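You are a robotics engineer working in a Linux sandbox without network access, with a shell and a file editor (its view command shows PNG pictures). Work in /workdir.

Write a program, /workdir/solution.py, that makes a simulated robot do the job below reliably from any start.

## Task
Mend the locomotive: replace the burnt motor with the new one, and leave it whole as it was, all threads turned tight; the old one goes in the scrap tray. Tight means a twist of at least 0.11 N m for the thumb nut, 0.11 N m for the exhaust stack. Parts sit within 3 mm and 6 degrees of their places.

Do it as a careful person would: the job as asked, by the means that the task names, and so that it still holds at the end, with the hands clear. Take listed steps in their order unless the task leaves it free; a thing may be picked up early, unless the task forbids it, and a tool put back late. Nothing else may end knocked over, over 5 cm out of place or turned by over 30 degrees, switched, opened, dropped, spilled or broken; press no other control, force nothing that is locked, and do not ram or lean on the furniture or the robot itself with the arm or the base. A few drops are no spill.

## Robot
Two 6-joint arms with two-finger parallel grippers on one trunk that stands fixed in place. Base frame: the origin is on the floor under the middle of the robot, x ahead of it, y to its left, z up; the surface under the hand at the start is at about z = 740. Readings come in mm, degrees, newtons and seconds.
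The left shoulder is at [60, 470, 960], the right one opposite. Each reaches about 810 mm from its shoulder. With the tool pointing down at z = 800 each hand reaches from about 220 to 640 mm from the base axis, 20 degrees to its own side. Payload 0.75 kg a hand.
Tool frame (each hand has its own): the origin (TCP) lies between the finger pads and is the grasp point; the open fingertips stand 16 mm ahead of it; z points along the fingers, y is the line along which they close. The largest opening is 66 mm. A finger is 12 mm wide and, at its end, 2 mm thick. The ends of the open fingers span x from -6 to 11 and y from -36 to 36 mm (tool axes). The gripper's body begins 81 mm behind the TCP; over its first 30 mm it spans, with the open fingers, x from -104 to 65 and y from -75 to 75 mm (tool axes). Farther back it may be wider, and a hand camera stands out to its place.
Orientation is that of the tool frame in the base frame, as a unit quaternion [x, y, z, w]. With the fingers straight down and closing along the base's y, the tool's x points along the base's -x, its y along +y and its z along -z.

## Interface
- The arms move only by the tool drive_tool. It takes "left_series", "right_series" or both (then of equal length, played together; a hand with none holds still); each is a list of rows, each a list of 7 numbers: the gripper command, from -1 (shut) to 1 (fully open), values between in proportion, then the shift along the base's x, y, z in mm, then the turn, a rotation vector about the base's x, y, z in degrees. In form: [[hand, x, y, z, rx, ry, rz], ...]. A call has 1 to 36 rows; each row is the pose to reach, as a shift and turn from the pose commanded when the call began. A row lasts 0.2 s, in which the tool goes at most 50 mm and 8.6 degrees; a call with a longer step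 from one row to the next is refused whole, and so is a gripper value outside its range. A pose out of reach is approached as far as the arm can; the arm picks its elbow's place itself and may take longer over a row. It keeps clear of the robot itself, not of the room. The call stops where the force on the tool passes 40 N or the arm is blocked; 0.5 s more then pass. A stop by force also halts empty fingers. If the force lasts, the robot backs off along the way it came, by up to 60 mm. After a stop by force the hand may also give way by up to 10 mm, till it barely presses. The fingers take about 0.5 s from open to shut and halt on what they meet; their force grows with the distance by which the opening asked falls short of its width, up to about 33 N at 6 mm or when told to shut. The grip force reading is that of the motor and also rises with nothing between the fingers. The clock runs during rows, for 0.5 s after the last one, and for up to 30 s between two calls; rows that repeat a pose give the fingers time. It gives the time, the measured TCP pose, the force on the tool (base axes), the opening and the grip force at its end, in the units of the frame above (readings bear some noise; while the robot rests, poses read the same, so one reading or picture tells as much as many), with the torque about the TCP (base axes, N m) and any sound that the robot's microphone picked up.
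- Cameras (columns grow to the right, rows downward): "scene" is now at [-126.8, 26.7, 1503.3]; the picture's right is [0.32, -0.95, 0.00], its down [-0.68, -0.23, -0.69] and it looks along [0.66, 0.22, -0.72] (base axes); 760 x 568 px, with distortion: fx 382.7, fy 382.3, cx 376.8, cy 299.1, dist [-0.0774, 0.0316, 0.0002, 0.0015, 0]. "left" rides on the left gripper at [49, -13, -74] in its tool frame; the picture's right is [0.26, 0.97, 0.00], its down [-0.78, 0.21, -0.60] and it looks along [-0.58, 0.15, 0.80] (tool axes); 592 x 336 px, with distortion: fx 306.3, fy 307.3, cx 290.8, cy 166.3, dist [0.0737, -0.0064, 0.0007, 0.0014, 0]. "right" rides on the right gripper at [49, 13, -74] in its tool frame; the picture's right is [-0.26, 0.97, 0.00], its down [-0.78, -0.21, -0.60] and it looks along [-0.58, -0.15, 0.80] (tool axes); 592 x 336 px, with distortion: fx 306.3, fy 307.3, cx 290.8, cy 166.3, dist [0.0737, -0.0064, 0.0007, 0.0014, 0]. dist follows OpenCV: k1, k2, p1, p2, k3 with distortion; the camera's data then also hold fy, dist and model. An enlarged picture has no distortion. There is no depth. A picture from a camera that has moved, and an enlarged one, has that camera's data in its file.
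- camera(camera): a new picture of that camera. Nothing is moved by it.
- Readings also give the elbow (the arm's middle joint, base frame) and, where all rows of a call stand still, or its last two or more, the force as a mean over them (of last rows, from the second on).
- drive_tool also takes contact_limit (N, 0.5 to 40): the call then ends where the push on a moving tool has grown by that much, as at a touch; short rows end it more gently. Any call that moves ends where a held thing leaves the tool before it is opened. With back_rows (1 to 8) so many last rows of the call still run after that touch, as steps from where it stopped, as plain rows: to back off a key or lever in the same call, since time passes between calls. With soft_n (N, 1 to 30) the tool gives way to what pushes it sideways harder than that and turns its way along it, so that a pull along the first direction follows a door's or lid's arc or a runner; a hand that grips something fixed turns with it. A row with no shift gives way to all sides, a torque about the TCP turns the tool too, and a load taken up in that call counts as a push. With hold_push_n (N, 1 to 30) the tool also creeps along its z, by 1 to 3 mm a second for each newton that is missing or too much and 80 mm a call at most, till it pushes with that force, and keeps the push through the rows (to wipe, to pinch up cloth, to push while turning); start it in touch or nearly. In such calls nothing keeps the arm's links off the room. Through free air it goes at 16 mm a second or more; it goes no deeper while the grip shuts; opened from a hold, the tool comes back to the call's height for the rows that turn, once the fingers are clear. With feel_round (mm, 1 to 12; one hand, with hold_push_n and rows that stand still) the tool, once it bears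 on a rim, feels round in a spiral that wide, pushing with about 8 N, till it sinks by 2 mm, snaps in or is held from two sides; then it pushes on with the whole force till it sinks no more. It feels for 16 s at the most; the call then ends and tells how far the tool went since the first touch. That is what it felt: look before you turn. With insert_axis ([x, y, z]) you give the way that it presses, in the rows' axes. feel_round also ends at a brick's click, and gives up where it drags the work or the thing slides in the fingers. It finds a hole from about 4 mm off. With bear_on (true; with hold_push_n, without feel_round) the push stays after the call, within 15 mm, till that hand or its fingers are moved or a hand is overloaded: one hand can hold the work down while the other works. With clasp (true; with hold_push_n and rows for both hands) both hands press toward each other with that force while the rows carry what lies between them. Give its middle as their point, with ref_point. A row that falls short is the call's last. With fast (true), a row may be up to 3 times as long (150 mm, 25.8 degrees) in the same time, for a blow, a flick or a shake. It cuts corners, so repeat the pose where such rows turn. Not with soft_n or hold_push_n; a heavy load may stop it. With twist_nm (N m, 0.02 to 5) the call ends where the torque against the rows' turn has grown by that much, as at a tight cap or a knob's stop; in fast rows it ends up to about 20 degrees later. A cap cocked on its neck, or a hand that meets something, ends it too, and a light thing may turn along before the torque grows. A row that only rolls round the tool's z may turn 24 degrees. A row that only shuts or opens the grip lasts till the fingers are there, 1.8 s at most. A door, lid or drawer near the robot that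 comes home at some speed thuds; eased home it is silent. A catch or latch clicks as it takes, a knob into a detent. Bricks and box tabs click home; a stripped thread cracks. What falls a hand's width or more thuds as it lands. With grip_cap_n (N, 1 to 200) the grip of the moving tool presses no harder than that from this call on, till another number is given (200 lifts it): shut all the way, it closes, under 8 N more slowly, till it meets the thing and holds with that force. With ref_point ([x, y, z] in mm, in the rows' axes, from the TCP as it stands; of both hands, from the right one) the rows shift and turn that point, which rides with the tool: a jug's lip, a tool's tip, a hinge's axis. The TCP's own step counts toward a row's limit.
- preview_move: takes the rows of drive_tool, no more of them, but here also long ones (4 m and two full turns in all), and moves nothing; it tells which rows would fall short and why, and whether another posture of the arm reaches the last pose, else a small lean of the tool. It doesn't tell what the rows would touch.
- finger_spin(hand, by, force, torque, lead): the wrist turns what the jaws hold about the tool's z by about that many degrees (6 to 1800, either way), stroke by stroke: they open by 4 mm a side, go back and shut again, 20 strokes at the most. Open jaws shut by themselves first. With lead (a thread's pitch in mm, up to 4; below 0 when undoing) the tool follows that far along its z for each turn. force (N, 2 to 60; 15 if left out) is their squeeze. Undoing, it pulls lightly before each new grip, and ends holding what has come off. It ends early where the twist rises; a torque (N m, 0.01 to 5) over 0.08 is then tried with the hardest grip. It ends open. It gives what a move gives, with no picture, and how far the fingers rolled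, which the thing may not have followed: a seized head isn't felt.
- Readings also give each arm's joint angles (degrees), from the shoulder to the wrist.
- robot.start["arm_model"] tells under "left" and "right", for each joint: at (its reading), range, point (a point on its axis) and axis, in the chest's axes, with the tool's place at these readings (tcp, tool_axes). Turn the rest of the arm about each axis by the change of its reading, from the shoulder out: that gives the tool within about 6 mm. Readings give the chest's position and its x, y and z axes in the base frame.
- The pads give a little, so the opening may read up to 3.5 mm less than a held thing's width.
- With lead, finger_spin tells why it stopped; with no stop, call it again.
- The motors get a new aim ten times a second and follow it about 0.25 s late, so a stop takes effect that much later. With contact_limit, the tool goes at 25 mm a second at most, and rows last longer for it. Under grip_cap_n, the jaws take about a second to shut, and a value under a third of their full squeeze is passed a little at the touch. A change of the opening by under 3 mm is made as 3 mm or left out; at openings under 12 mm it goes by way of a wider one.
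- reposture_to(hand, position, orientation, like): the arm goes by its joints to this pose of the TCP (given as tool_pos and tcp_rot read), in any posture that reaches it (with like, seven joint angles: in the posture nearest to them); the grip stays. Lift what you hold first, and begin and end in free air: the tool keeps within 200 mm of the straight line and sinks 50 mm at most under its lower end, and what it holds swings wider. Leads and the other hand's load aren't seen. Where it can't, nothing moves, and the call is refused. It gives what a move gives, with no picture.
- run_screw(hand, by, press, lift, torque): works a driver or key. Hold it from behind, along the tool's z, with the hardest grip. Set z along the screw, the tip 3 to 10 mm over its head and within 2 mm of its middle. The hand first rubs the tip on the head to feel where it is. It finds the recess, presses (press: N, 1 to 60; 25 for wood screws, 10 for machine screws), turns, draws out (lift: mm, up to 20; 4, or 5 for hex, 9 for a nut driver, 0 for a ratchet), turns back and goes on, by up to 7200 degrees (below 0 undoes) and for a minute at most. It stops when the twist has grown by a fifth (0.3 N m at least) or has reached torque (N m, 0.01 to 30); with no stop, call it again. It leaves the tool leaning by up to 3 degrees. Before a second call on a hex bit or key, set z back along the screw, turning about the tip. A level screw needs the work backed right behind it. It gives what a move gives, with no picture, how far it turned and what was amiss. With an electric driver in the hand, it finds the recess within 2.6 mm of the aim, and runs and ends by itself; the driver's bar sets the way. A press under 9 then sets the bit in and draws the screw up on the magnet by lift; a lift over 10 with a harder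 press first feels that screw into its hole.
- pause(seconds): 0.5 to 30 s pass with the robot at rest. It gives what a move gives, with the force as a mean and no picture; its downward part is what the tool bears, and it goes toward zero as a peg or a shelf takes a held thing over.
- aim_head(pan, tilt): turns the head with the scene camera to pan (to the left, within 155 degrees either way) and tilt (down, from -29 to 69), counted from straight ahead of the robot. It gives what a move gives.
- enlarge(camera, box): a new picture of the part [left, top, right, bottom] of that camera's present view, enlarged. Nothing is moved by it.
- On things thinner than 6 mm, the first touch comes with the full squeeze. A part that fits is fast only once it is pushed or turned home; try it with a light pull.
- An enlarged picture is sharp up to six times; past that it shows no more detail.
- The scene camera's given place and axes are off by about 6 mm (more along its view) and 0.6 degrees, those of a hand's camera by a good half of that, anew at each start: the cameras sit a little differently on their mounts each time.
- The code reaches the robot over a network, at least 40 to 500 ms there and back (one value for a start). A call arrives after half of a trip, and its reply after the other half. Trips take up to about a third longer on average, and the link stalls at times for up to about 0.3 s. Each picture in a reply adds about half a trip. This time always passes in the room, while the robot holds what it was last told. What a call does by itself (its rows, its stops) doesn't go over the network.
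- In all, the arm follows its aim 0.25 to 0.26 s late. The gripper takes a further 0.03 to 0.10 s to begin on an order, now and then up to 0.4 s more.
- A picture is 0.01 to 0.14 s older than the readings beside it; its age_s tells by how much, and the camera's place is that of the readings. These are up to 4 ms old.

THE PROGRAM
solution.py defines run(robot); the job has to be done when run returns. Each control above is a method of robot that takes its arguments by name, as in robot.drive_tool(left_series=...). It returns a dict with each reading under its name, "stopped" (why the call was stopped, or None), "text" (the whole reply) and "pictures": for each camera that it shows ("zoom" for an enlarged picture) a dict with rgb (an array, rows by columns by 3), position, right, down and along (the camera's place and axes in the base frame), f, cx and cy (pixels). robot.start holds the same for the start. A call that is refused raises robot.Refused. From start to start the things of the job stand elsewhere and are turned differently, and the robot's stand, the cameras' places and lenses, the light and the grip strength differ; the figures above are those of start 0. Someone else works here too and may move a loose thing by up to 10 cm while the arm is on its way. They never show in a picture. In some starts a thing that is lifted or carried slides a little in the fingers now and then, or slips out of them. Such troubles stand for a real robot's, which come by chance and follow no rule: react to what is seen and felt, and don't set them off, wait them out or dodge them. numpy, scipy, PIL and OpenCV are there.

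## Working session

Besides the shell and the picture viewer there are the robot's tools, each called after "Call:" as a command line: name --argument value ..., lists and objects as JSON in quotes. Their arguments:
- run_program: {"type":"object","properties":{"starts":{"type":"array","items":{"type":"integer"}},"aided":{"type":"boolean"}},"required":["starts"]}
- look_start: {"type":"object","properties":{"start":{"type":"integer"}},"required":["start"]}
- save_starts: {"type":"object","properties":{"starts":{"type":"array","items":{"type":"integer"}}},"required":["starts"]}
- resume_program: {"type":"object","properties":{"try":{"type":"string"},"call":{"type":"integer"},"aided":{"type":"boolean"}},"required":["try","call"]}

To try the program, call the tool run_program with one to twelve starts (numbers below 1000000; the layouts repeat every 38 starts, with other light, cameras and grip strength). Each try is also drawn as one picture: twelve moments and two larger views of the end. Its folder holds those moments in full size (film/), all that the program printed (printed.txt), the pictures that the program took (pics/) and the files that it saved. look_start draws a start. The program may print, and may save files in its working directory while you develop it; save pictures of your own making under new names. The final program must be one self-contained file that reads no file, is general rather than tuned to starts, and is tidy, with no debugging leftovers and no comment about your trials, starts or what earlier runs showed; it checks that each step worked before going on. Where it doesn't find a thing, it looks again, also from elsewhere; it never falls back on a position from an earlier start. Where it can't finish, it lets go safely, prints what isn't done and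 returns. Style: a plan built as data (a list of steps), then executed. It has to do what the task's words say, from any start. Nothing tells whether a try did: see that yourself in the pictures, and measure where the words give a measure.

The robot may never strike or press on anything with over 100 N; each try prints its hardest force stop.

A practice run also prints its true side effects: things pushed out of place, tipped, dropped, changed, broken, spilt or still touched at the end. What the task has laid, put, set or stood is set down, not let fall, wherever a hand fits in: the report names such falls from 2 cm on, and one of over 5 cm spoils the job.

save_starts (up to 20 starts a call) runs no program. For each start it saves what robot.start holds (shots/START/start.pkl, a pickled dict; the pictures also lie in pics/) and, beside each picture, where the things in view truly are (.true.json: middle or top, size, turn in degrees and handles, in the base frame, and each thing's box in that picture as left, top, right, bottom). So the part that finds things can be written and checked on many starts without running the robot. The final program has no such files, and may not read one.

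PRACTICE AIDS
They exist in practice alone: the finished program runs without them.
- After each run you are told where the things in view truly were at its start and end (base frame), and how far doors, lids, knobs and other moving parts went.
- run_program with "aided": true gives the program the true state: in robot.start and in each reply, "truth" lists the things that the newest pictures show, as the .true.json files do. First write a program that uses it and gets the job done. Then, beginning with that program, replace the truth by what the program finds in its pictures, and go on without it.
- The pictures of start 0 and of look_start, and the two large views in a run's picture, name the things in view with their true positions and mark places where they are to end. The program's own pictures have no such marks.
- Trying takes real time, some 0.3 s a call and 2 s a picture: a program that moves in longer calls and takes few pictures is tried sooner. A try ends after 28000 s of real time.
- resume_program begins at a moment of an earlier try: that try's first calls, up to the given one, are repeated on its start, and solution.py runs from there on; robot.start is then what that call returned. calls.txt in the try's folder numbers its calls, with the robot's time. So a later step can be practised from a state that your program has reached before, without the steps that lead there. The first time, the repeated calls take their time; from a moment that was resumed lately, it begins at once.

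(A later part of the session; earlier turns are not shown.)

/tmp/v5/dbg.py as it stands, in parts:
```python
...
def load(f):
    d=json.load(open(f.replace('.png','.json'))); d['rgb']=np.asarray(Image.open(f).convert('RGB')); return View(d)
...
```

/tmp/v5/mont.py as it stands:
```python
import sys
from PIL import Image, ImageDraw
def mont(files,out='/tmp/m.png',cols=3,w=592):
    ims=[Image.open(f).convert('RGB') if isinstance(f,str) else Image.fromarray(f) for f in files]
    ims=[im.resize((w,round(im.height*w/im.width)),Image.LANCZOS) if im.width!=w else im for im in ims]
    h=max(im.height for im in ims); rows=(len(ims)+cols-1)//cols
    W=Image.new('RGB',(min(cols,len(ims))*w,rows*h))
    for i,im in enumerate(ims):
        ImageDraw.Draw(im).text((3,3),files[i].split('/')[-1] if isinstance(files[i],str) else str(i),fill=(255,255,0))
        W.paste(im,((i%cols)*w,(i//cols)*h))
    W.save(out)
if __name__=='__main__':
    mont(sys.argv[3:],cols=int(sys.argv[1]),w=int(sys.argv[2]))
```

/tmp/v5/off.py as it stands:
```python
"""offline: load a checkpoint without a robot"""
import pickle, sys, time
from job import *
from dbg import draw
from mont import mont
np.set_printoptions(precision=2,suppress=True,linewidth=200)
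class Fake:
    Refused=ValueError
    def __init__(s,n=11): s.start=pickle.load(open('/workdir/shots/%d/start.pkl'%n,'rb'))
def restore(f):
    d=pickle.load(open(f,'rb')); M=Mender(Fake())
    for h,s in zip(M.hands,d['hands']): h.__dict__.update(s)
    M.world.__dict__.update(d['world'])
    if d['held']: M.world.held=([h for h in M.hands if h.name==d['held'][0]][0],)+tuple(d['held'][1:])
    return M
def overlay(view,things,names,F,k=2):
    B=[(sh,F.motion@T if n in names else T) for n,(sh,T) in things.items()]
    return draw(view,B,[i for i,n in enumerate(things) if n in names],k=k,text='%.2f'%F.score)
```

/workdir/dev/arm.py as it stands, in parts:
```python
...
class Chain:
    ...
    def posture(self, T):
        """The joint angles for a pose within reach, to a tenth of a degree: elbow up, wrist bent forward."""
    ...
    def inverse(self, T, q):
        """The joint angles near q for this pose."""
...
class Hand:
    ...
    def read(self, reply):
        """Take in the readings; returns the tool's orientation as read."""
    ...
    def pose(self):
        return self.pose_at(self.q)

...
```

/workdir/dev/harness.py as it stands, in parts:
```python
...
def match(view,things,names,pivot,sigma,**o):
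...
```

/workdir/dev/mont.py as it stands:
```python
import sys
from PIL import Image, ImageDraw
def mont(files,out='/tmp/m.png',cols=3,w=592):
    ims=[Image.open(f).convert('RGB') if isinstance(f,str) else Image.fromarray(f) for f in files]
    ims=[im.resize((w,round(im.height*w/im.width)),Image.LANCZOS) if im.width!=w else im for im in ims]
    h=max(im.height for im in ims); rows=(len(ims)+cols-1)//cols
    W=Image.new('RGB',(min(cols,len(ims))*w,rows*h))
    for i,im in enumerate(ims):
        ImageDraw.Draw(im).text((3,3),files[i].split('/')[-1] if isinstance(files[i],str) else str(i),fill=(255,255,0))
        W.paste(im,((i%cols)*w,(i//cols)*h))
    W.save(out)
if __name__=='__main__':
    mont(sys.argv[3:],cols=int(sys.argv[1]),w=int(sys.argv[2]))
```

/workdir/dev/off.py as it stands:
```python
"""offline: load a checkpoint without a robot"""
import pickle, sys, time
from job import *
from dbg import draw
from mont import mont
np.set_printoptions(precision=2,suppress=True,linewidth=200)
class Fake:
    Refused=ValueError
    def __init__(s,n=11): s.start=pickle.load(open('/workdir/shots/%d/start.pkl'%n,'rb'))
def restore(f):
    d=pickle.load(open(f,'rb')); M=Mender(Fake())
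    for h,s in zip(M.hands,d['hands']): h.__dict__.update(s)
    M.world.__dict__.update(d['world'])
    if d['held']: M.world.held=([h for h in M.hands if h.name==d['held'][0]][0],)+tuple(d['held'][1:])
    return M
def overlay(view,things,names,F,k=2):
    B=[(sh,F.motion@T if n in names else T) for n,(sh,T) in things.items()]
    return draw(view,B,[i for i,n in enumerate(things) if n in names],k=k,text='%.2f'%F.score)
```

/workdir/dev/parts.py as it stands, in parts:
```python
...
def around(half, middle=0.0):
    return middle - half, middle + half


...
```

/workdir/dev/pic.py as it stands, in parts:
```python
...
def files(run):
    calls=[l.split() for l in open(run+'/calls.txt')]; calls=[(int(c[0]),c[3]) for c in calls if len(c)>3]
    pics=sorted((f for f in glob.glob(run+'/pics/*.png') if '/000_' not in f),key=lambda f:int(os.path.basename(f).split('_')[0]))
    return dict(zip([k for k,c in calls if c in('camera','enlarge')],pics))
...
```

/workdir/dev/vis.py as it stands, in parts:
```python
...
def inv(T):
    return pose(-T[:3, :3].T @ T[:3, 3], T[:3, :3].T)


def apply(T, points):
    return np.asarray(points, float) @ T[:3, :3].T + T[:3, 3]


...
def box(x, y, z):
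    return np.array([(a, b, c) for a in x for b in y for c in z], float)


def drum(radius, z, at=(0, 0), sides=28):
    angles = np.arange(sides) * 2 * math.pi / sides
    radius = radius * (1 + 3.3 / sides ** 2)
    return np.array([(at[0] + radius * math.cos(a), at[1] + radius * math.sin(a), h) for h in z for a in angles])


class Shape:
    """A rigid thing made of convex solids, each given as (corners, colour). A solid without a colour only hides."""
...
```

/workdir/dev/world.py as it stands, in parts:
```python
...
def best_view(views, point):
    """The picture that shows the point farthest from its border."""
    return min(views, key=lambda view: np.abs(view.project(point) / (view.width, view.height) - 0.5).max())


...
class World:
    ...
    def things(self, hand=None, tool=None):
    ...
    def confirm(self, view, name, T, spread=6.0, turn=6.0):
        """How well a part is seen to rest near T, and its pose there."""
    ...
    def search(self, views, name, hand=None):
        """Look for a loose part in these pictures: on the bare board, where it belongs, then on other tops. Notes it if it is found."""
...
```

```bash
cd /workdir/runs; sed -n '/STEP 13/,$p' 059_start29/out.txt | cut -c1-200; echo; sed -n '/STEP 2 /,/STEP 3 /p' 059_start29/out.txt | cut -c1-200
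```

```text
STEP 13 screw_on stack
   screwing stack left lean 13.0 stretch 589
   plan stack  care 1 left pitch 11 J6 [-73, 152] stretch [575, 589] from [-135.5  -95.9  752. ] t0 to [  0.  -86.1 856. ] t0 lean [ 3.  10.7] [ 7.9 -7.8]
   1142 sight_loose/sight stack x [ 0.9  0.7 -0.9 -0.   0.   0. ] s0.66 n85
   1142 sight_loose/sight stack x [ 0.9  0.7 -1.2 -0.   0.   0.3] s0.67 n86
   1154 ease x4 miss [ 0.4 -0.3  0.8]
   1155 shut gap 15.0 pad [-133.7  -95.4  766.4] tilt [ 2.7 11.3]
   viewpoint [-65.   0.]
   1163 take_bearings/sight_loco loco x [-0.2 -0.1  0.8 -0.2 -0.2  0.1] s0.57 n185
   1163 sight_held/sight stack x [-2.9 -1.1  2.2  0.  -0.1 -0. ] s0.38 n162
   1163 sight_held/sight stack x [-0.7 -1.1  3.1  1.2 -6.6 -0.2] s0.55 n166
   1166 take_bearings/sight_loco loco x [ 0.4 -1.7 -0.2  0.4  0.4  0. ] s0.47 n420
   1166 sight_held/sight stack x [ 0.  -0.  -0.   0.1 -0.1  0. ] s0.47 n158
   1166 sight_held/sight stack x [ 0.1 -0.   0.   0.1 -0.1  0.1] s0.47 n155
   1167 g/sight_over_place loco x [-0.  -0.2  0.   0.   0.   0. ] s0.49 n1451
   1167 sight_over_place/sight stack x [-0.2 -0.3 -0.2 -0.   0.   0. ] s0.78 n16
   1167 hangs at [-1.7  4.6 32.2 -0.6 -0.3  0.1]
   1170 take_bearings/sight_loco loco x [ 0.4 -0.2  0.5  0.2  0.1  0. ] s0.52 n359
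   1170 sight_held/sight stack x [ 0.  0. -0.  0. -0. -0.] s0.47 n155
   1170 sight_held/sight stack x [ 0.  -0.   0.1  0.   0.  -0.1] s0.48 n161
   1171 g/sight_over_place loco x [-0.  -0.2  0.   0.   0.   0. ] s0.49 n1450
   1171 sight_over_place/sight stack x [-0.2 -0.3 -0.2 -0.   0.   0. ] s0.76 n16
   1171 hangs at [-6.3  5.1 29.4  0.2 -0.  -0. ]
   1174 take_bearings/sight_loco loco x [ 0.1 -0.3  0.3  0.1  0.1 -0. ] s0.47 n403
   1174 sight_held/sight stack x [-0.  0.  0.  0.  0.  0.] s0.47 n156
   1174 sight_held/sight stack x [-0.   0.  -0.  -0.   0.  -0.1] s0.50 n160
   1175 g/sight_over_place loco x [-0.  -0.2  0.   0.   0.   0. ] s0.49 n1458
   1175 sight_over_place/sight stack x [-0.  -0.5 -0.  -0.   0.   0. ] s0.79 n15
   1175 hangs at [-3.3  4.6 38.  -0.5 -0.7  0.1]
   1178 take_bearings/sight_loco loco x [ 0.1  0.3  0.1  0.1  0.1 -0.1] s0.51 n437
   1178 sight_held/sight stack x [ 0. -0.  0. -0.  0. -0.] s0.46 n158
   1178 sight_held/sight stack x [ 0.  -0.   0.1 -0.   0.1 -0. ] s0.47 n158
   1179 g/sight_over_place loco x [-0.  -0.2  0.   0.   0.   0. ] s0.48 n1407
   1179 sight_over_place/sight stack x [-0.3 -0.3 -0.3 -0.   0.   0. ] s0.72 n16
   1179 hangs at [-3.8  4.3 12.9  0.2  0.5  0.3]
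   1182 take_bearings/sight_loco loco x [ 0.1 -0.3  0.2  0.   0.1 -0. ] s0.49 n409
   1182 sight_held/sight stack x [-0.  0. -0.  0.  0. -0.] s0.46 n159
   1182 sight_held/sight stack x [-0.   0.  -0.   0.   0.1 -0. ] s0.46 n159
   1183 g/sight_over_place loco x [-0.  -0.2  0.   0.   0.   0. ] s0.48 n1442
   1183 sight_over_place/sight stack x [ 0.  -0.5  0.  -0.   0.   0. ] s0.76 n15
   1183 hangs at [-5.3  4.8 24.2  0.6  0.1 -0.4]
   1186 take_bearings/sight_loco loco x [ 0.1 -0.1  0.2  0.   0.1  0. ] s0.45 n462
   1186 sight_held/sight stack x [-0.   0.  -0.1 -0.   0.1 -0. ] s0.49 n159
   1186 sight_held/sight stack x [-0.   0.  -0.1 -0.   0.1 -0. ] s0.48 n159
   1187 g/sight_over_place loco x [-0.  -0.2  0.   0.   0.   0. ] s0.48 n1425
   1187 sight_over_place/sight stack x [ 0.1 -0.4  0.1 -0.  -0.   0. ] s0.76 n14
   1187 hangs at [-4.6  3.8 19.2 -0.1 -0.2 -0.2]
   1193 ease x6 miss [ 1.8 -1.5  6.9]
   1195 plumb x2 miss [ 1.7 -0.6 17.3]
   1196 press (4,) {} foot [  2.7 -88.3 868.1] F [9.0, -7.9, 6.0] | 
   1199 plumb x2 miss [-0.3  0.6 -3.8]
   1202 take_bearings/sight_loco loco x [ 0.5 -0.1  0.3 -0.   0.1  0.3] s0.47 n484
   1202 sight_held/sight stack x [ 0. -0.  0. -0.  0. -0.] s0.49 n160
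   1202 sight_held/sight stack x [ 0.  -0.   0.  -0.   0.1 -0.1] s0.47 n158
   1203 g/sight_over_place loco x [-0.3 -0.2  0.   0.   0.   0.4] s0.50 n1350
   1203 sight_over_place/sight stack x [ 0.2 -0.5  0.2 -0.  -0.   0. ] s0.75 n15
   1203 hangs at [-3.   2.8 28.2 -0.3 -0.6 -0.2]
   1206 take_bearings/sight_loco loco x [-0.3 -0.   0.   0.1  0.   0.1] s0.49 n399
   1206 sight_held/sight stack x [-0.  0. -0.  0.  0. -0.] s0.50 n161
   1206 sight_held/sight stack x [-0.   0.  -0.   0.   0.  -0.1] s0.48 n159
   1207 g/sight_over_place loco x [-0.3 -0.2  0.   0.   0.   0.4] s0.49 n1347
   1207 sight_over_place/sight stack x [ 0.1 -0.6  0.1 -0.  -0.   0. ] s0.75 n16
   1207 hangs at [-6.5  4.1 26.9 -0.   0.1 -0.2]
   1210 take_bearings/sight_loco loco x [ 0.5 -2.2 -0.6  0.8  0.   0.2] s0.43 n458
   1210 sight_held/sight stack x [ 0.  -0.   0.  -0.1 -0.  -0. ] s0.46 n159
   1210 sight_held/sight stack x [ 0.  -0.   0.  -0.1 -0.  -0.1] s0.45 n160
   1211 g/sight_over_place loco x [ 0.3 -0.5  0.   0.   0.  -0.2] s0.33 n1389
   1211 sight_over_place/sight stack x [ 0.3 -1.3  0.3 -0.  -0.  -0. ] s0.59 n15
   1211 hangs at [-4.   4.  11.1 -0.3  0.   0.1]
!! 1213 Trouble with the stack: the hand is held off its aim.
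  File "/workdir/dev/job.py", line 523, in screw_on
  File "/workdir/dev/job.py", line 387, in seat
  File "/workdir/dev/harness.py", line 63, in g
  File "/workdir/dev/arm.py", line 324, in ease

== saved t1213 call 1213 t 1724.4 real 2079
   1217 sight_held/sight stack x [-0.  -0.   0.1  0.  -0.  -0. ] s0.57 n161
   1219 press (3,) {} foot [-138.5  -87.6  751.6] F [-4.2, 7.5, 8.6] | 
   1231 recovered stack [-137.4  -90.5  778.4] t0  | true stack [-137.  -91.  768.] y151 t0
   screwing stack left lean 14.0 stretch 591
   plan stack  care 1 left pitch 12 J6 [-71, 153] stretch [578, 590] from [-137.4  -90.5  752. ] t0 to [  0.  -86.1 856. ] t0 lean [ 3.1 11.7] [ 8.6 -8.5]
   1235 sight_loose/sight stack x [ 0.   2.4 -1.5 -0.  -0.  -0. ] s0.70 n85
   1235 sight_loose/sight stack x [-0.1  2.2 -2.6 -0.   0.  -1. ] s0.69 n85
   1244 shut gap 14.7 pad [-137.6  -87.6  763.8] tilt [ 3.2 11.7]
   viewpoint [-65.   0.]
   1251 take_bearings/sight_loco loco x [-0.3  1.3  0.7 -0.5 -0.4 -0.2] s0.49 n217
   1251 sight_held/sight stack x [-1.1 -0.6  1.2  0.  -0.1 -0. ] s0.41 n152
   1251 sight_held/sight stack x [ 0.4 -0.3  1.6  1.2 -4.5 -0.2] s0.52 n154
   1254 take_bearings/sight_loco loco x [-0.1  0.8 -0.9  0.   0.3 -0.2] s0.44 n467
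   1254 sight_held/sight stack x [ 0.   0.  -0.1  0.  -0.  -0. ] s0.49 n150
   1254 sight_held/sight stack x [ 0.   0.   0.   0.   0.  -0.1] s0.51 n152
   1255 g/sight_over_place loco x [ 0.2 -0.  -0.   0.   0.   0. ] s0.52 n1395
   1255 sight_over_place/sight stack x [-0.2 -0.3 -0.2 -0.   0.  -0. ] s0.79 n15
   1255 hangs at [-0.2  0.4 32.3 -0.2 -0.4  0.2]
   1258 take_bearings/sight_loco loco x [-0.2 -0.3  0.2  0.2  0.1 -0.1] s0.44 n494
   1258 sight_held/sight stack x [-0.   0.  -0.1  0.  -0.1 -0. ] s0.47 n155
   1258 sight_held/sight stack x [ 0.1 -0.1  0.5  0.   0.  -0. ] s0.49 n150
   1259 g/sight_over_place loco x [ 0.2 -0.  -0.   0.   0.   0. ] s0.52 n1371
   1259 sight_over_place/sight stack x [-0.2 -0.4 -0.2 -0.   0.  -0. ] s0.70 n15
   1259 hangs at [-1.2  0.6 18.2  0.2  0.4  0.3]
   1265 ease x6 miss [ 0.3  0.1 -0.4]
   1269 plumb x4 miss [-0.1 -0.1  4.3]
   1270 press (4,) {} foot [  1.8 -87.8 858.7] F [7.7, -9.4, 8.5] | 
   1271 rolled to -155 gap 16.4 pad [  0.6 -84.7 868.5] tilt [ 3.2 -9.1] M 0.04
   1279 take_bearings/sight_loco loco x [-0.1  1.1  1.1 -0.8 -0.3 -0.3] s0.47 n628
   1281 take_bearings/sight_loco loco x [-0.1  0.2 -0.4 -0.1 -0.  -0. ] s0.47 n589
   1289 shut gap 15.0 pad [ -1.8 -85.7 871.8] tilt [ 8.2 -9.2]
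   STOP 1290 drive_tool stopped in row 3 (left hand): the torque grew by the amount asked; the commanded pose is now the measured one
   1291 rolled to 112 gap 15.7 pad [-10.  -87.4 871.9] tilt [ 7.7 -9. ] M 0.03
   1297 take_bearings/sight_loco loco x [ 0.7 -0.9 -0.6  0.2 -0.1  0.1] s0.48 n640
   1300 ease x3 miss [-0.5  0.8 -1.6]
   1308 shut gap 15.4 pad [ -1.1 -86.9 873. ] tilt [ 8.1 -8.4]
   1309 rolled to 149 gap 15.0 pad [ -2.6 -87.3 873.1] tilt [ 7.9 -8.3] M 0.23
   1310 rolled to 145 gap 15.0 pad [ -3.6 -87.5 872.9] tilt [ 7.8 -8.3] M 0.30
    The stack took a twist of 0.22 N m.
   1318 check_fitted/confirm stack x [ 2.2  0.1  0.   0.   0.  -0. ] s0.69 n118
   at [  0.  -86.1 856. ] | true stack [  1. -86. 874.] y-14 t0
== saved s13 call 1321 t 1897.0 real 2387
STEP 14 put_on cab
   plan cab  care 1 left pitch 0 J6 [26, 34] stretch [339, 537] from [-137.3  219.7  751.8] t0 to [  0.   72.3 794. ] t0 lean [ 0.  -0.1] [0. 0.]
   1325 sight_loose/sight cab x [-0.7  0.5  2.1  0.2 -0.   0. ] s0.74 n141
   1325 sight_loose/sight cab x [-0.8  0.5  2.1  0.2  0.   0. ] s0.74 n142
   1334 shut gap 49.7 pad [-139.1  219.8  834.6] tilt [-0.  -0.3]
   viewpoint [-65.  65.]
   1341 take_bearings/sight_loco loco x [-0.6  0.5  1.1  0.3  0.1  0. ] s0.60 n108
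   1341 sight_held/sight cab x [-0.7 -0.4  0.4  0.2  0.3  0. ] s0.59 n216
   1343 take_bearings/sight_loco loco x [-0.5 -0.  -0.5 -0.   0.   0. ] s0.66 n36
   1343 sight_held/sight cab x [ 0.   0.1 -0.1  0.3 -0.1 -0. ] s0.54 n213
   1344 g/sight_over_place loco x [-0.  -0.1 -0.  -0.  -0.   0. ] s0.51 n1457
   1344 sight_over_place/sight cab x [ 0.7 -0.1 -0.7 -0.8 -0.  -0.1] s0.59 n665
   1344 hangs at [-0.9  6.3 79.3 -0.1  0.2  0.1]
   1346 take_bearings/sight_loco loco x [-0.2  0.  -0.3  0.   0.  -0.1] s0.67 n19
   1346 sight_held/sight cab x [0.1 0.3 0.  0.7 0.1 0.2] s0.55 n211
   1347 g/sight_over_place loco x [-0.1 -0.  -0.  -0.  -0.   0. ] s0.46 n1321
   1347 sight_over_place/sight cab x [ 0.6 -0.2 -0.8 -0.7 -0.  -0.2] s0.60 n600
   1347 hangs at [ 0.2  4.7 19.6 -0.3  0.1  0.1]
   1352 ease x5 miss [-0.2 -0.1  1.3]
   1357 plumb x5 miss [-1.2  0.1  0.3]
   1358 press (4,) {} foot [ -0.5  72.2 794.9] F [-3.8, 1.2, 8.8] | 
   1364 check_fitted/confirm cab x [ 0.5 -0.7 -0.  -0.  -0.  -0. ] s0.57 n665
   1367 survey/follow_loco loco x [ 0.1  0.   0.   0.   0.  -0. ] s0.43 n2788
   at [  0.   72.3 794. ] | true cab [  1.  66. 846.] y-90 t0
== saved s14 call 1367 t 1948.0 real 2481
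cpu 107

STEP 2 set_aside stack
   screwing stack left lean 13.0 stretch 589
   73 take_bearings/sight_loco loco x [ 1.5 -0.4  0.7 -0.5 -0.4 -0.2] s0.51 n309
   76 ease x3 miss [ 0.7 -0.5 -1.8]
   86 ease x5 miss [-0.5 -0.5  0.5]
   87 shut gap 15.0 pad [  1.2 -84.6 873.6] tilt [ 5.8 -6.8]
   88 rolled to 152 gap 15.0 pad [ -1.9 -87.7 871.4] tilt [ 5.7 -6.7] M -0.09
   96 take_bearings/sight_loco loco x [-0.3 -0.6 -0.1  0.  -0.2 -0.3] s0.48 n357
   109 ease x6 miss [ 0.   0.6 -0.7]
   110 shut gap 15.4 pad [  0.3 -83.6 873.2] tilt [ 7.3 -7.7]
   111 rolled to 152 gap 15.4 pad [ -3.8 -87.1 871.1] tilt [ 7.7 -7.6] M -0.03
   119 take_bearings/sight_loco loco x [ 0.2  0.1 -0.1  0.   0.2  0.1] s0.46 n359
   122 ease x3 miss [-0.5 -0.8 -3.1]
   128 shut gap 15.4 pad [ -0.2 -84.6 870.3] tilt [ 6.4 -7.1]
   129 rolled to 152 gap 15.7 pad [ -1.2 -82.8 873.1] tilt [ 6.6 -6.6] M -0.07
   137 take_bearings/sight_loco loco x [ 0.2  4.2  4.6 -0.7 -0.3 -0. ] s0.43 n356
   137 take_bearings/sight_loco loco x [-0.5  3.9  3.8 -0.3 -0.7 -0.2] s0.39 n481
   139 take_bearings/sight_loco loco x [-0.3  0.5 -0.1 -0.5  0.  -0.1] s0.42 n365
   139 take_bearings/sight_loco loco x [-0.8  0.1 -0.1  0.2 -0.6 -0. ] s0.38 n480
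   143 ease x4 miss [-0.7  0.1  1.6]
   151 shut gap 15.4 pad [ -0.  -85.3 870.7] tilt [ 8.  -9.4]
   152 rolled to 151 gap 15.0 pad [ -6.9 -88.3 868.1] tilt [ 8.  -8.7] M -0.09
   159 take_bearings/sight_loco loco x [-0.1 -4.4 -5.1  0.5  0.3  0. ] s0.47 n349
   162 take_bearings/sight_loco loco x [-0.3  0.   0.2  0.2  0.  -0. ] s0.48 n347
   170 shut gap 15.7 pad [  1.2 -85.5 874. ] tilt [ 7.1 -8.1]
   171 rolled to 152 gap 14.7 pad [ -1.2 -85.6 874.1] tilt [ 7.  -7.7] M -0.08
   179 take_bearings/sight_loco loco x [ 0.3  0.1  0.3 -0.1 -0.2 -0. ] s0.49 n345
   188 shut gap 14.3 pad [  1.1 -85.4 874.2] tilt [ 7.3 -8.2]
   189 rolled to -34 gap 14.3 pad [ -2.7 -80.9 873.8] tilt [ 7.4 -8.5] M -0.08
   197 take_bearings/sight_loco loco x [ 0.3 -0.7 -0.4  0.2  0.2  0.1] s0.50 n360
   210 ease x5 miss [ 0.5 -0.3 -0.2]
   211 shut gap 14.7 pad [  1.1 -85.  873.7] tilt [ 7.7 -9. ]
   212 rolled to 151 gap 14.7 pad [ -1.6 -85.5 874. ] tilt [ 7.8 -8.6] M -0.10
   214 plumb x2 miss [ 0.7 -0.4  0.1]
   215 height_over_place/sight stack x [-3.6  3.1  0.2 -0.2 -0.2 -0. ] s0.30 n150
   215 height_over_place/sight_loco loco x [-0.7  0.   0.1  0.3  0.2  0. ] s0.38 n523
   215 height_over_place/sight_loco loco x [-0.3 -1.1 -0.5  1.1  0.6  0.1] s0.44 n670
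   215 over place 11.4
   222 sight_held/sight stack x [ 3.9 -3.4 -0.6  0.2  0.1 -0. ] s0.36 n160
   222 sight_held/sight stack x [ 1.9 -1.4  0.3  5.5  5.5  0.2] s0.58 n139
   224 press (3,) {} foot [-136.8  -91.2  756.2] F [2.5, -3.5, 1.3] | 
   233 survey/confirm stack x [ 3.1 -5.2  0.  -0.   0.  -0.2] s0.74 n97
   at [-135.7  -94.8  752. ] | true stack [-135.  -96.  768.] y89 t0
== saved s2 call 233 t 342.4 real 383
STEP 3 set_aside bonnet
```

```bash
cd /workdir/runs; sed -n '/STEP 13/,/STEP 14/p' 059_start20/out.txt | cut -c1-200; echo; sed -n '/STEP 6 /,/STEP 7 /p' 059_start22/out.txt | cut -c1-250
```

```text
STEP 13 screw_on stack
   screwing stack right lean 1.0 stretch 571
   plan stack  care 1 right pitch 1 J6 [36, -156] stretch [450, 571] from [-141.2  -92.5  752. ] t0 to [  0.  -86.1 856. ] t0 lean [0.9 0.2] [-0.9 -0.2]
   1181 sight_loose/sight stack x [ 2.8  1.1 -1.7  0.1  0.  -0.1] s0.58 n99
   1181 sight_loose/sight stack x [ 3.3  1.  -2.8  0.2 -0.   0.5] s0.62 n98
   1190 shut gap 14.6 pad [-139.1  -91.5  762. ] tilt [1.1 0. ]
   viewpoint [0. 0.]
   1197 take_bearings/sight_loco loco x [ 0.9  0.2  1.4 -0.2 -0.3 -0.1] s0.50 n260
   1197 sight_held/sight stack x [-0.6 -0.1 -0.7 -0.   0.3 -0. ] s0.62 n137
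   1199 take_bearings/sight_loco loco x [-0.4 -0.4  0.2 -0.1 -0.1 -0.1] s0.46 n307
   1199 sight_held/sight stack x [-0.   0.   0.   0.   0.1 -0. ] s0.61 n139
   1200 g/sight_over_place loco x [-0.1 -0.  -0.  -0.   0.   0. ] s0.54 n1608
   1200 sight_over_place/sight stack x [ 0.4  0.8  0.4  0.   0.2 -0. ] s0.77 n77
   1200 hangs at [ 2.   1.  32.4  0.1  0.2  0.1]
   1202 take_bearings/sight_loco loco x [-0.7  0.1 -0.6 -0.2 -0.1 -0.1] s0.47 n270
   1202 sight_held/sight stack x [-0.2 -0.6 -0.4  0.   0.1 -0. ] s0.62 n135
   1203 g/sight_over_place loco x [-0.1 -0.  -0.  -0.   0.   0. ] s0.54 n1600
   1203 sight_over_place/sight stack x [-0.4  0.9 -0.5 -0.1  0.   0. ] s0.66 n76
   1203 hangs at [-0.8  0.1 20.9 -0.1  0.5  0.1]
   1209 ease x6 miss [ 0.5  0.1 -1.8]
   1212 plumb x3 miss [0.7 0.3 0.7]
   1213 press (4,) {} foot [  1.2 -86.5 858.1] F [4.0, 2.2, 7.3] | 
   1214 rolled to 151 gap 14.4 pad [  2.8 -85.6 870. ] tilt [1.2 0.3] M 0.10
   1220 take_bearings/sight_loco loco x [-0.  -1.   0.6  0.1 -0.3  0.3] s0.42 n325
   1220 take_bearings/sight_loco loco x [ 0.5 -1.4  1.6  0.5 -0.2  0.1] s0.48 n404
   1229 shut gap 14.7 pad [  0.3 -86.5 870.7] tilt [-1.  -0.6]
   1230 rolled to 149 gap 14.7 pad [  0.1 -87.2 870.2] tilt [-0.6 -1.4] M 0.08
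   1237 take_bearings/sight_loco loco x [-0.6  0.  -1.8 -0.1  0.1 -0. ] s0.54 n351
   1240 ease x3 miss [ 0.1  0.2 -0.3]
   1247 shut gap 15.0 pad [  0.5 -86.5 870.4] tilt [0.1 0.6]
   1248 rolled to 150 gap 15.0 pad [  0.6 -86.8 869.2] tilt [ 0.8 -0.1] M 0.12
   1255 take_bearings/sight_loco loco x [ 0.2 -0.1 -0.3 -0.   0.2 -0.1] s0.51 n373
   1263 shut gap 14.7 pad [  0.9 -86.3 870.7] tilt [0.3 0.8]
   1264 rolled to 150 gap 14.7 pad [  0.4 -86.2 870.2] tilt [0.6 0.2] M 0.10
   1271 take_bearings/sight_loco loco x [-0.3  0.3  0.2 -0.   0.  -0.1] s0.51 n356
   1279 shut gap 14.6 pad [  0.7 -86.6 869.1] tilt [-1.  -0.6]
   1280 rolled to 149 gap 14.7 pad [  1.1 -85.1 868.7] tilt [-0.  -1.1] M 0.33
   1287 take_bearings/sight_loco loco x [-0.1 -0.  -0.3 -0.   0.  -0. ] s0.52 n340
   1296 shut gap 14.9 pad [  0.2 -86.4 868.4] tilt [-0.5 -0. ]
   1297 rolled to -151 gap 14.9 pad [  0.4 -86.3 868.4] tilt [-0.3  0. ] M 0.27
   1298 rolled to -147 gap 14.7 pad [  0.8 -86.4 868.3] tilt [-0.2  0.2] M 0.22
   1299 rolled to -143 gap 14.7 pad [  0.5 -86.4 868.5] tilt [-0.4  0.3] M 0.17
    The stack took a twist of 0.17 N m.
   at [  0.  -86.1 856. ] | true stack [  0. -85. 872.] y145 t0
== saved s13 call 1308 t 1707.5 real 2196
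STEP 14 put_on cab

STEP 6 set_aside ballast
   plan ballast  care 1 left pitch 0 J6 [141, 100] stretch [541, 431] from [  0. -14. 824.] t0 to [ 93.1 326.  752. ] t0 lean [0. 0.] [0. 0.]
   490 take_bearings/sight_loco loco x [ 0.1  0.5 -0.6 -0.4 -0.1  0. ] s0.60 n547
   496 shut gap 29.4 pad [  0.5 -14.4 832.7] tilt [-0.   0.4]
   503 sight_held/sight ballast x [ 0.3 -0.4  0.1  1.2  0.2 -0. ] s0.50 n189
   503 sight_held/sight ballast x [ 0.3 -0.4  0.2  1.2  0.1 -0. ] s0.50 n189
   505 press (3,) {} foot [ 94.7 324.  751.9] F [0.3, -0.7, 4.5] | 
   at [ 95.2 327.1 752. ] | true ballast weight [ 95. 326. 757.] y-91 t0
== saved s6 call 514 t 784.9 real 953
STEP 7 scrap burnt motor
```

```bash
cd /workdir/runs; cat > /tmp/g.py <<'EOF'
import re,glob
res={}
for f in sorted(glob.glob('/workdir/runs/05[0-9]_*/out.txt')):
    txt=open(f).read()
    for m in re.finditer(r'STEP \d+ screw_on (.*?)\n(.*?)(?=STEP|\Z)',txt,re.S):
        name,body=m.groups()
        if 'took a twist' not in body: continue
        body=body[body.rindex('press (4,)'):] if 'press (4,)' in body else ''
        if not body or '!!' in body: continue
        s=re.findall(r'screwing .*? (left|right) lean ([\d.]+)',m.group(2))[-1]; sg=1 if s[0]=='left' else -1
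        at=153*sg; tot=0
        for l in body.split('\n'):
            if 'shut gap' in l: at=153*sg
            r=re.search(r'rolled to (-?\d+)',l)
            if r: tot+=(at-int(r[1]))*sg; at=int(r[1])
        z=re.search(r'press \(4,\) \{\} foot \[(.*?)\]',body)[1]
        res.setdefault(name.split()[-1],[]).append((tot,s[1],f.split('/')[3][:3]+'_'+f.split('/')[3][9:],z.split()[-1]))
for k,v in res.items(): print(k,len(v),sorted(v))
EOF
python /tmp/g.py | fold -w 220; sed -n '/STEP 9 /,/STEP 10 /p' 059_start22/out.txt | cut -c1-250
```

```text
nut 15 [(2105, '14.5', '059_20', '838.7'), (2115, '13.0', '055_20', '838.1'), (2176, '4.0', '059_20', '837.9'), (2195, '6.5', '059_29', '838.2'), (2204, '3.5', '059_4', '838.4'), (2232, '1.0', '055_26', '837.7'), (2242, 
'1.0', '059_23', '838.'), (2250, '1.0', '055_22', '838.6'), (2251, '1.0', '055_26', '838.3'), (2263, '1.0', '059_23', '838.2'), (2271, '1.0', '059_22', '838.2'), (2275, '1.0', '059_29', '838.3'), (2279, '1.0', '059_4', '
838.'), (2292, '1.0', '059_22', '837.5'), (2296, '1.0', '055_22', '837.7')]
stack 7 [(357, '14.0', '059_29', '858.7'), (1473, '1.0', '055_26', '859.5'), (1479, '1.0', '055_22', '858.3'), (1501, '1.0', '059_22', '858.5'), (1506, '1.0', '059_4', '858.5'), (1524, '1.0', '059_20', '858.1'), (1527, '
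1.0', '059_23', '858.8')]
STEP 9 put_on ballast
   plan ballast  care 1 left pitch 0 J6 [99, 141] stretch [433, 542] from [ 94.9 327.  752. ] t0 to [  0. -14. 824.] t0 lean [ 0. -0.] [0. 0.]
   593 sight_loose/sight ballast x [ 7.7 -0.9  0.1 -0.   0.   0.7] s0.39 n128
   593 sight_loose/sight ballast x [-18.   -2.2   1.6  -0.   -0.    0.4] s0.11 n184
   595 sight_loose/sight ballast x [1.1 0.5 0.2 0.  0.  0. ] s0.39 n133
   595 sight_loose/sight ballast x [-25.7  -0.5   1.3   0.   -0.   -0.3] s0.12 n178
   STOP 602 drive_tool stopped in row 2 (left hand): the force on the tool passed its limit at 42 N (the readings are from after the stop); the commanded pose is now the measured one
!! 603 Trouble with the ballast: stopped in row 2 (left hand): the force on the tool passed its limit at 42 N (the readings are from after the stop); the commanded pose is now the measured one.
  File "/workdir/dev/harness.py", line 81, in steer
  File "/workdir/dev/arm.py", line 315, in steer
  File "/workdir/dev/harness.py", line 86, in drive
  File "/workdir/dev/arm.py", line 239, in drive

== saved t603 call 603 t 908.8 real 1098
   611 survey/confirm ballast x [-6.4 -0.3 -0.  -0.  -0.  -0.4] s0.75 n150
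   611 recovered ballast [ 97.3 326.3 761.2] t0  | true ballast weight [ 97. 325. 757.] y-90 t0
   plan ballast  care 1 left pitch 0 J6 [99, 141] stretch [435, 542] from [ 97.3 326.3 752.3] t0 to [  0. -14. 824.] t0 lean [-0. -0.] [0. 0.]
   614 sight_loose/sight ballast x [ 5.8 -0.3  0.1 -0.   0.   0.3] s0.39 n135
   614 sight_loose/sight ballast x [-17.7  -1.1   1.1  -0.   -0.    0.1] s0.10 n183
   616 sight_loose/sight ballast x [-6.3  1.9 -2.5  0.1 -0.1 -0.7] s0.40 n138
   616 sight_loose/sight ballast x [ 0.8  0.  -0.2 -0.   0.   0. ] s0.40 n126
   618 sight_loose/sight ballast x [ 6.2  0.   0.2 -0.   0.   0.7] s0.40 n123
   618 sight_loose/sight ballast x [-18.    0.    0.2  -0.   -0.    0.4] s0.14 n133
   622 ease x3 miss [-0.3  0.5  2. ]
   627 shut gap 29.4 pad [102.2 328.1 758.7] tilt [ 0.6 -0.2]
   viewpoint [-65. -65.]
   634 take_bearings/sight_loco loco x [ 0.1 -0.6  0.2 -0.  -0.3 -0.1] s0.50 n387
   634 sight_held/sight ballast x [-0.9 -1.9 -0.4 -1.6 -0.9 -0.1] s0.32 n183
   634 sight_held/sight ballast x [-0.9 -4.2  0.7  0.5  0.1 -0.3] s0.36 n174
   636 take_bearings/sight_loco loco x [-0.6 -0.2 -0.4 -0.   0.1  0.2] s0.75 n98
   636 sight_held/sight ballast x [ 0.  -2.6  1.2  2.   0.3 -0.4] s0.40 n173
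   636 sight_held/sight ballast x [ 0.  -2.6  1.3  1.9 -0.2 -0.4] s0.40 n173
   637 g/sight_over_place loco x [-0.2  0.  -0.  -0.   0.   0. ] s0.60 n1978
   637 sight_over_place/sight ballast x [ 0.5  0.3  0.2 -0.  -0.1  0.5] s0.66 n135
   637 hangs at [ 0.7 -1.3 44.1  1.8  0.4 -0.3]
   639 take_bearings/sight_loco loco x [ 0.1  0.1 -0.  -0.1  0.  -0.2] s0.51 n105
   639 sight_held/sight ballast x [-0.2 -0.3 -0.5 -0.2 -0.6 -0.2] s0.47 n174
   639 sight_held/sight ballast x [-0.2 -0.3 -0.6 -0.1 -0.7 -0.2] s0.46 n172
   640 g/sight_over_place loco x [-0.1  0.  -0.  -0.   0.   0. ] s0.59 n1937
   640 sight_over_place/sight ballast x [ 0.4  0.7 -0.   0.  -0.   0.4] s0.60 n126
   640 hangs at [-0.6 -0.8 41.3 -0.4 -0.4  0. ]
   642 take_bearings/sight_loco loco x [ 0.1  0.1 -0.   0.  -0.1  0. ] s0.78 n185
   642 sight_held/sight ballast x [-0.3 -0.7  0.3  0.7 -0.1 -0. ] s0.66 n177
   643 g/sight_over_place loco x [-0.1  0.  -0.  -0.   0.   0. ] s0.59 n1873
   643 sight_over_place/sight ballast x [-0.1  0.7 -0.2 -0.1  0.   0.6] s0.54 n90
   643 hangs at [-0.9  0.5 30.   0.5 -0.1  0. ]
   648 ease x5 miss [ 0.2 -0.1  1.9]
   656 plumb x8 miss [ 0.1  0.3 -0.6]
   657 press (4,) {} foot [  0.9 -14.6 824.3] F [0.0, 1.1, 5.4] | stops so far: 1, the hardest at 42 N
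   664 check_fitted/confirm ballast x [-0.4 -0.6 -0.   0.  -0.  -0.2] s0.62 n194
   at [  0. -14. 824.] | true ballast weight [ -1. -16. 829.] y-90 t0
== saved s9 call 667 t 985.9 real 1196
STEP 10 screw_on front nut
```

```bash
cd /workdir/runs/059_start22; ls ov | tr '\n' ' '; cd /workdir/dev; python mont.py 3 640 $(ls ../runs/059_start22/ov/059[35]*ballast* ../runs/059_start22/ov/061[468]*ballast* ../runs/059_start22/ov/063[46]*ballast* | head -12)
```

```text
0018_1_loco.jpg 0029_2_loco.jpg 0175_3_loco.jpg 0475_4_frontnut.jpg 0475_5_frontnut.jpg 0569_6_newmotor.jpg 0593_7_ballast.jpg 0593_8_ballast.jpg 0595_0_ballast.jpg 0595_9_ballast.jpg 0614_1_ballast.jpg 0614_2_ballast.jpg 0616_3_ballast.jpg 0616_4_ballast.jpg 0618_5_ballast.jpg 0618_6_ballast.jpg 0634_7_ballast.jpg 0634_8_ballast.jpg 0636_0_ballast.jpg 0636_9_ballast.jpg 0686_1_frontnut.jpg 0689_2_frontnut.jpg 0848_3_rearnut.jpg 0848_4_rearnut.jpg 0854_5_rearnut.jpg 0869_6_rearnut.jpg 1016_7_bonnet.jpg 1018_8_loco.jpg 1021_9_loco.jpg 
```

View /tmp/m.png

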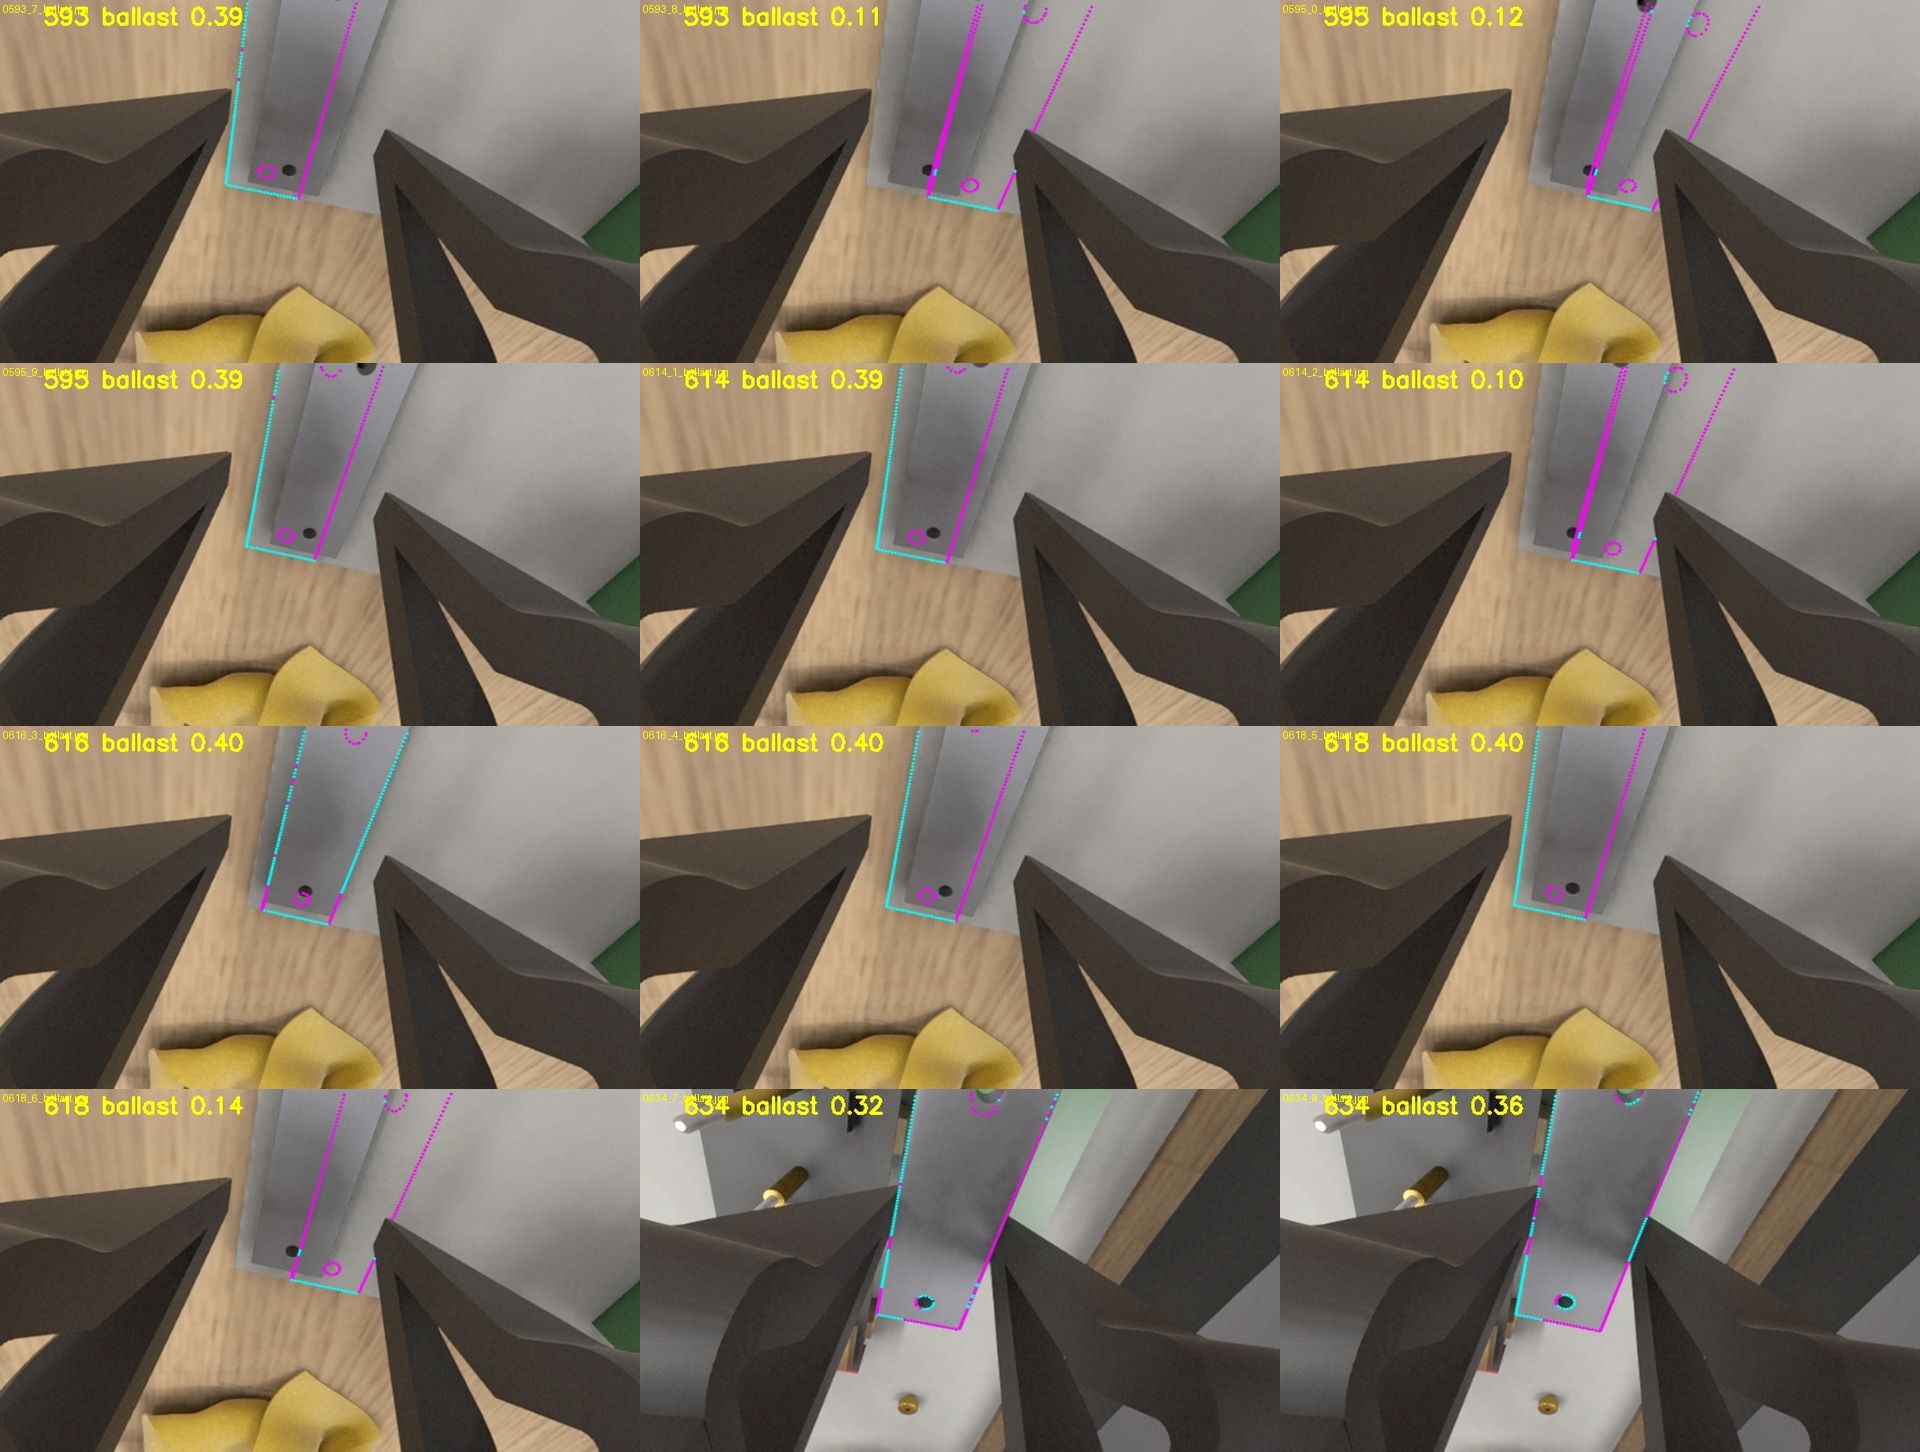

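```bash
cd /workdir/dev && export OMP_NUM_THREADS=1; cat pic.py | head -20; cat > /tmp/b3.py <<'EOF'
import sys,json,re,glob,os; sys.path.insert(0,'/workdir/dev')
from off import *
from pic import files
from dbg import load
COLS=[(150,150,165),(125,125,140),(112,112,126),(100,100,114)]
def shape(c): return Shape([(box(around(14.9), around(42), (0, 10)), c)] + [(drum(3.1, (9, 10.05), (0, y), 12), BLACK) for y in (-32, 32)])
SH=[shape(c) for c in COLS]; part=PARTS['ballast']
for run in sorted(glob.glob('/workdir/runs/05[0-9]_start*')):
    if not os.path.exists(run+'/s9.pkl') or not os.path.exists(run+'/s8.pkl'): continue
    txt=open(run+'/out.txt').read(); body=txt[txt.index('STEP 9 '):txt.index('== saved s9')]
    F=files(run)
    try: M=restore(run+'/s8.pkl')
    except Exception as e: print(run,e); continue
    w=M.world; side=re.search(r'care \S+ (left|right)',body)[1]; h=[x for x in M.hands if x.name==side][0]; T=w.at['ballast']; out=run[14:]
    n=int(re.search(r'(\d+) sight_loose',body)[1])
    v=load(F[n]); raw=v.pose@inv(h.stated_mount); h.q=h.chain.inverse(raw,h.chain.posture(raw)); v.pose=h.pose@h.mount; h.gap=46
    out+=' hand'
    for s in SH:
        part.shape=s; f=match(v,w.things(h),{'ballast'},apply(T,(0,0,9)),(4,4,2.5,.7,.7,4),reach=28,turns=(-4,0,4)); out+=' %.2f(%.0f,%.0f)'%(f.score,*f.x[:2])
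    n0=pickle.load(open(run+'/s8.pkl','rb'))['n']; tiles=[load(F[k]) for k in range(n0-2,n0+1) if k in F]
    for t in tiles: t.pose=w.scene.pose
    out+=' | scene'
    for s in SH:
        part.shape=s; out+=' %.2f'%w.confirm(best_view(tiles,T[:3,3]),'ballast',T)[0]
    M=restore(run+'/s9.pkl'); w=M.world; n=int(re.findall(r'(\d+) check_fitted',body)[-1]); v=load(F[n]); v.pose=w.scene.pose; out+=' | fitted'
    for s in SH:
        part.shape=s; out+=' %.2f'%w.confirm(v,'ballast',w.at['ballast'],3,3)[0]
    print(out,flush=True)
EOF
timeout 400 python /tmp/b3.py
```

```text
"""pic.py RUN call... : montage of the pictures of these calls"""
import sys,glob,os,subprocess
def files(run):
    calls=[l.split() for l in open(run+'/calls.txt')]; calls=[(int(c[0]),c[3]) for c in calls if len(c)>3]
    pics=sorted((f for f in glob.glob(run+'/pics/*.png') if '/000_' not in f),key=lambda f:int(os.path.basename(f).split('_')[0]))
    return dict(zip([k for k,c in calls if c in('camera','enlarge')],pics))
if __name__=='__main__':
    F=files(sys.argv[1]); fs=[F[int(n)] for n in sys.argv[2:]]; print(fs)
    subprocess.run([sys.executable,'/workdir/dev/mont.py','3' if len(fs)>4 else '2','640' if len(fs)>4 else '760']+fs)Traceback (most recent call last):
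  File "/tmp/b3.py", line 14, in <module>
    w=M.world; side=re.search(r'care \S+ (left|right)',body)[1]; h=[x for x in M.hands if x.name==side][0]; T=w.at['ballast']; out=run[14:]
                    ~~~~~~~~~~~~~~~~~~~~~~~~~~~~~~~~~~~~~~~~^^^
TypeError: 'NoneType' object is not subscriptable
```

```bash
cd /workdir/dev && export OMP_NUM_THREADS=1; sed -i "s/side=re.search(r'care \\\\S+ (left|right)',body)\[1\]/side=re.search(r'plan.*?(left|right)',body)[1]/" /tmp/b3.py; grep -n "side=" /tmp/b3.py | cut -c1-100; timeout 400 python /tmp/b3.py
```

```text
14:    w=M.world; side=re.search(r'plan.*?(left|right)',body)[1]; h=[x for x in M.hands if x.name==sTraceback (most recent call last):
  File "/tmp/b3.py", line 15, in <module>
    n=int(re.search(r'(\d+) sight_loose',body)[1])
          ~~~~~~~~~~~~~~~~~~~~~~~~~~~~~~~~~~~~^^^
TypeError: 'NoneType' object is not subscriptable
```

```bash
cd /workdir/dev && export OMP_NUM_THREADS=1; sed -i "s/n=int(re.search(r'(\\\\d+) sight_loose',body)\[1\])/n=min(k for k in F if k>pickle.load(open(run+'\/s8.pkl','rb'))['n'])/; s/n=int(re.findall(r'(\\\\d+) check_fitted',body)\[-1\])/n=pickle.load(open(run+'\/s9.pkl','rb'))['n']-3/" /tmp/b3.py; sed -n 15,24p /tmp/b3.py | cut -c1-150; timeout 400 python /tmp/b3.py
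```

```text
    n=min(k for k in F if k>pickle.load(open(run+'/s8.pkl','rb'))['n'])
    v=load(F[n]); raw=v.pose@inv(h.stated_mount); h.q=h.chain.inverse(raw,h.chain.posture(raw)); v.pose=h.pose@h.mount; h.gap=46
    out+=' hand'
    for s in SH:
        part.shape=s; f=match(v,w.things(h),{'ballast'},apply(T,(0,0,9)),(4,4,2.5,.7,.7,4),reach=28,turns=(-4,0,4)); out+=' %.2f(%.0f,%.0f)'%(f.score,
    n0=pickle.load(open(run+'/s8.pkl','rb'))['n']; tiles=[load(F[k]) for k in range(n0-2,n0+1) if k in F]
    for t in tiles: t.pose=w.scene.pose
    out+=' | scene'
    for s in SH:
        part.shape=s; out+=' %.2f'%w.confirm(best_view(tiles,T[:3,3]),'ballast',T)[0]Traceback (most recent call last):
  File "/tmp/b3.py", line 16, in <module>
    v=load(F[n]); raw=v.pose@inv(h.stated_mount); h.q=h.chain.inverse(raw,h.chain.posture(raw)); v.pose=h.pose@h.mount; h.gap=46
                                                                          ~~~~~~~~~~~~~~~^^^^^
  File "/workdir/dev/arm.py", line 80, in posture
    (x, y, z), (upper, fore) = apply(T, self.wrist) - self.points[1], self.links
                                                                      ^^^^^^^^^^
AttributeError: 'Chain' object has no attribute 'links'
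```

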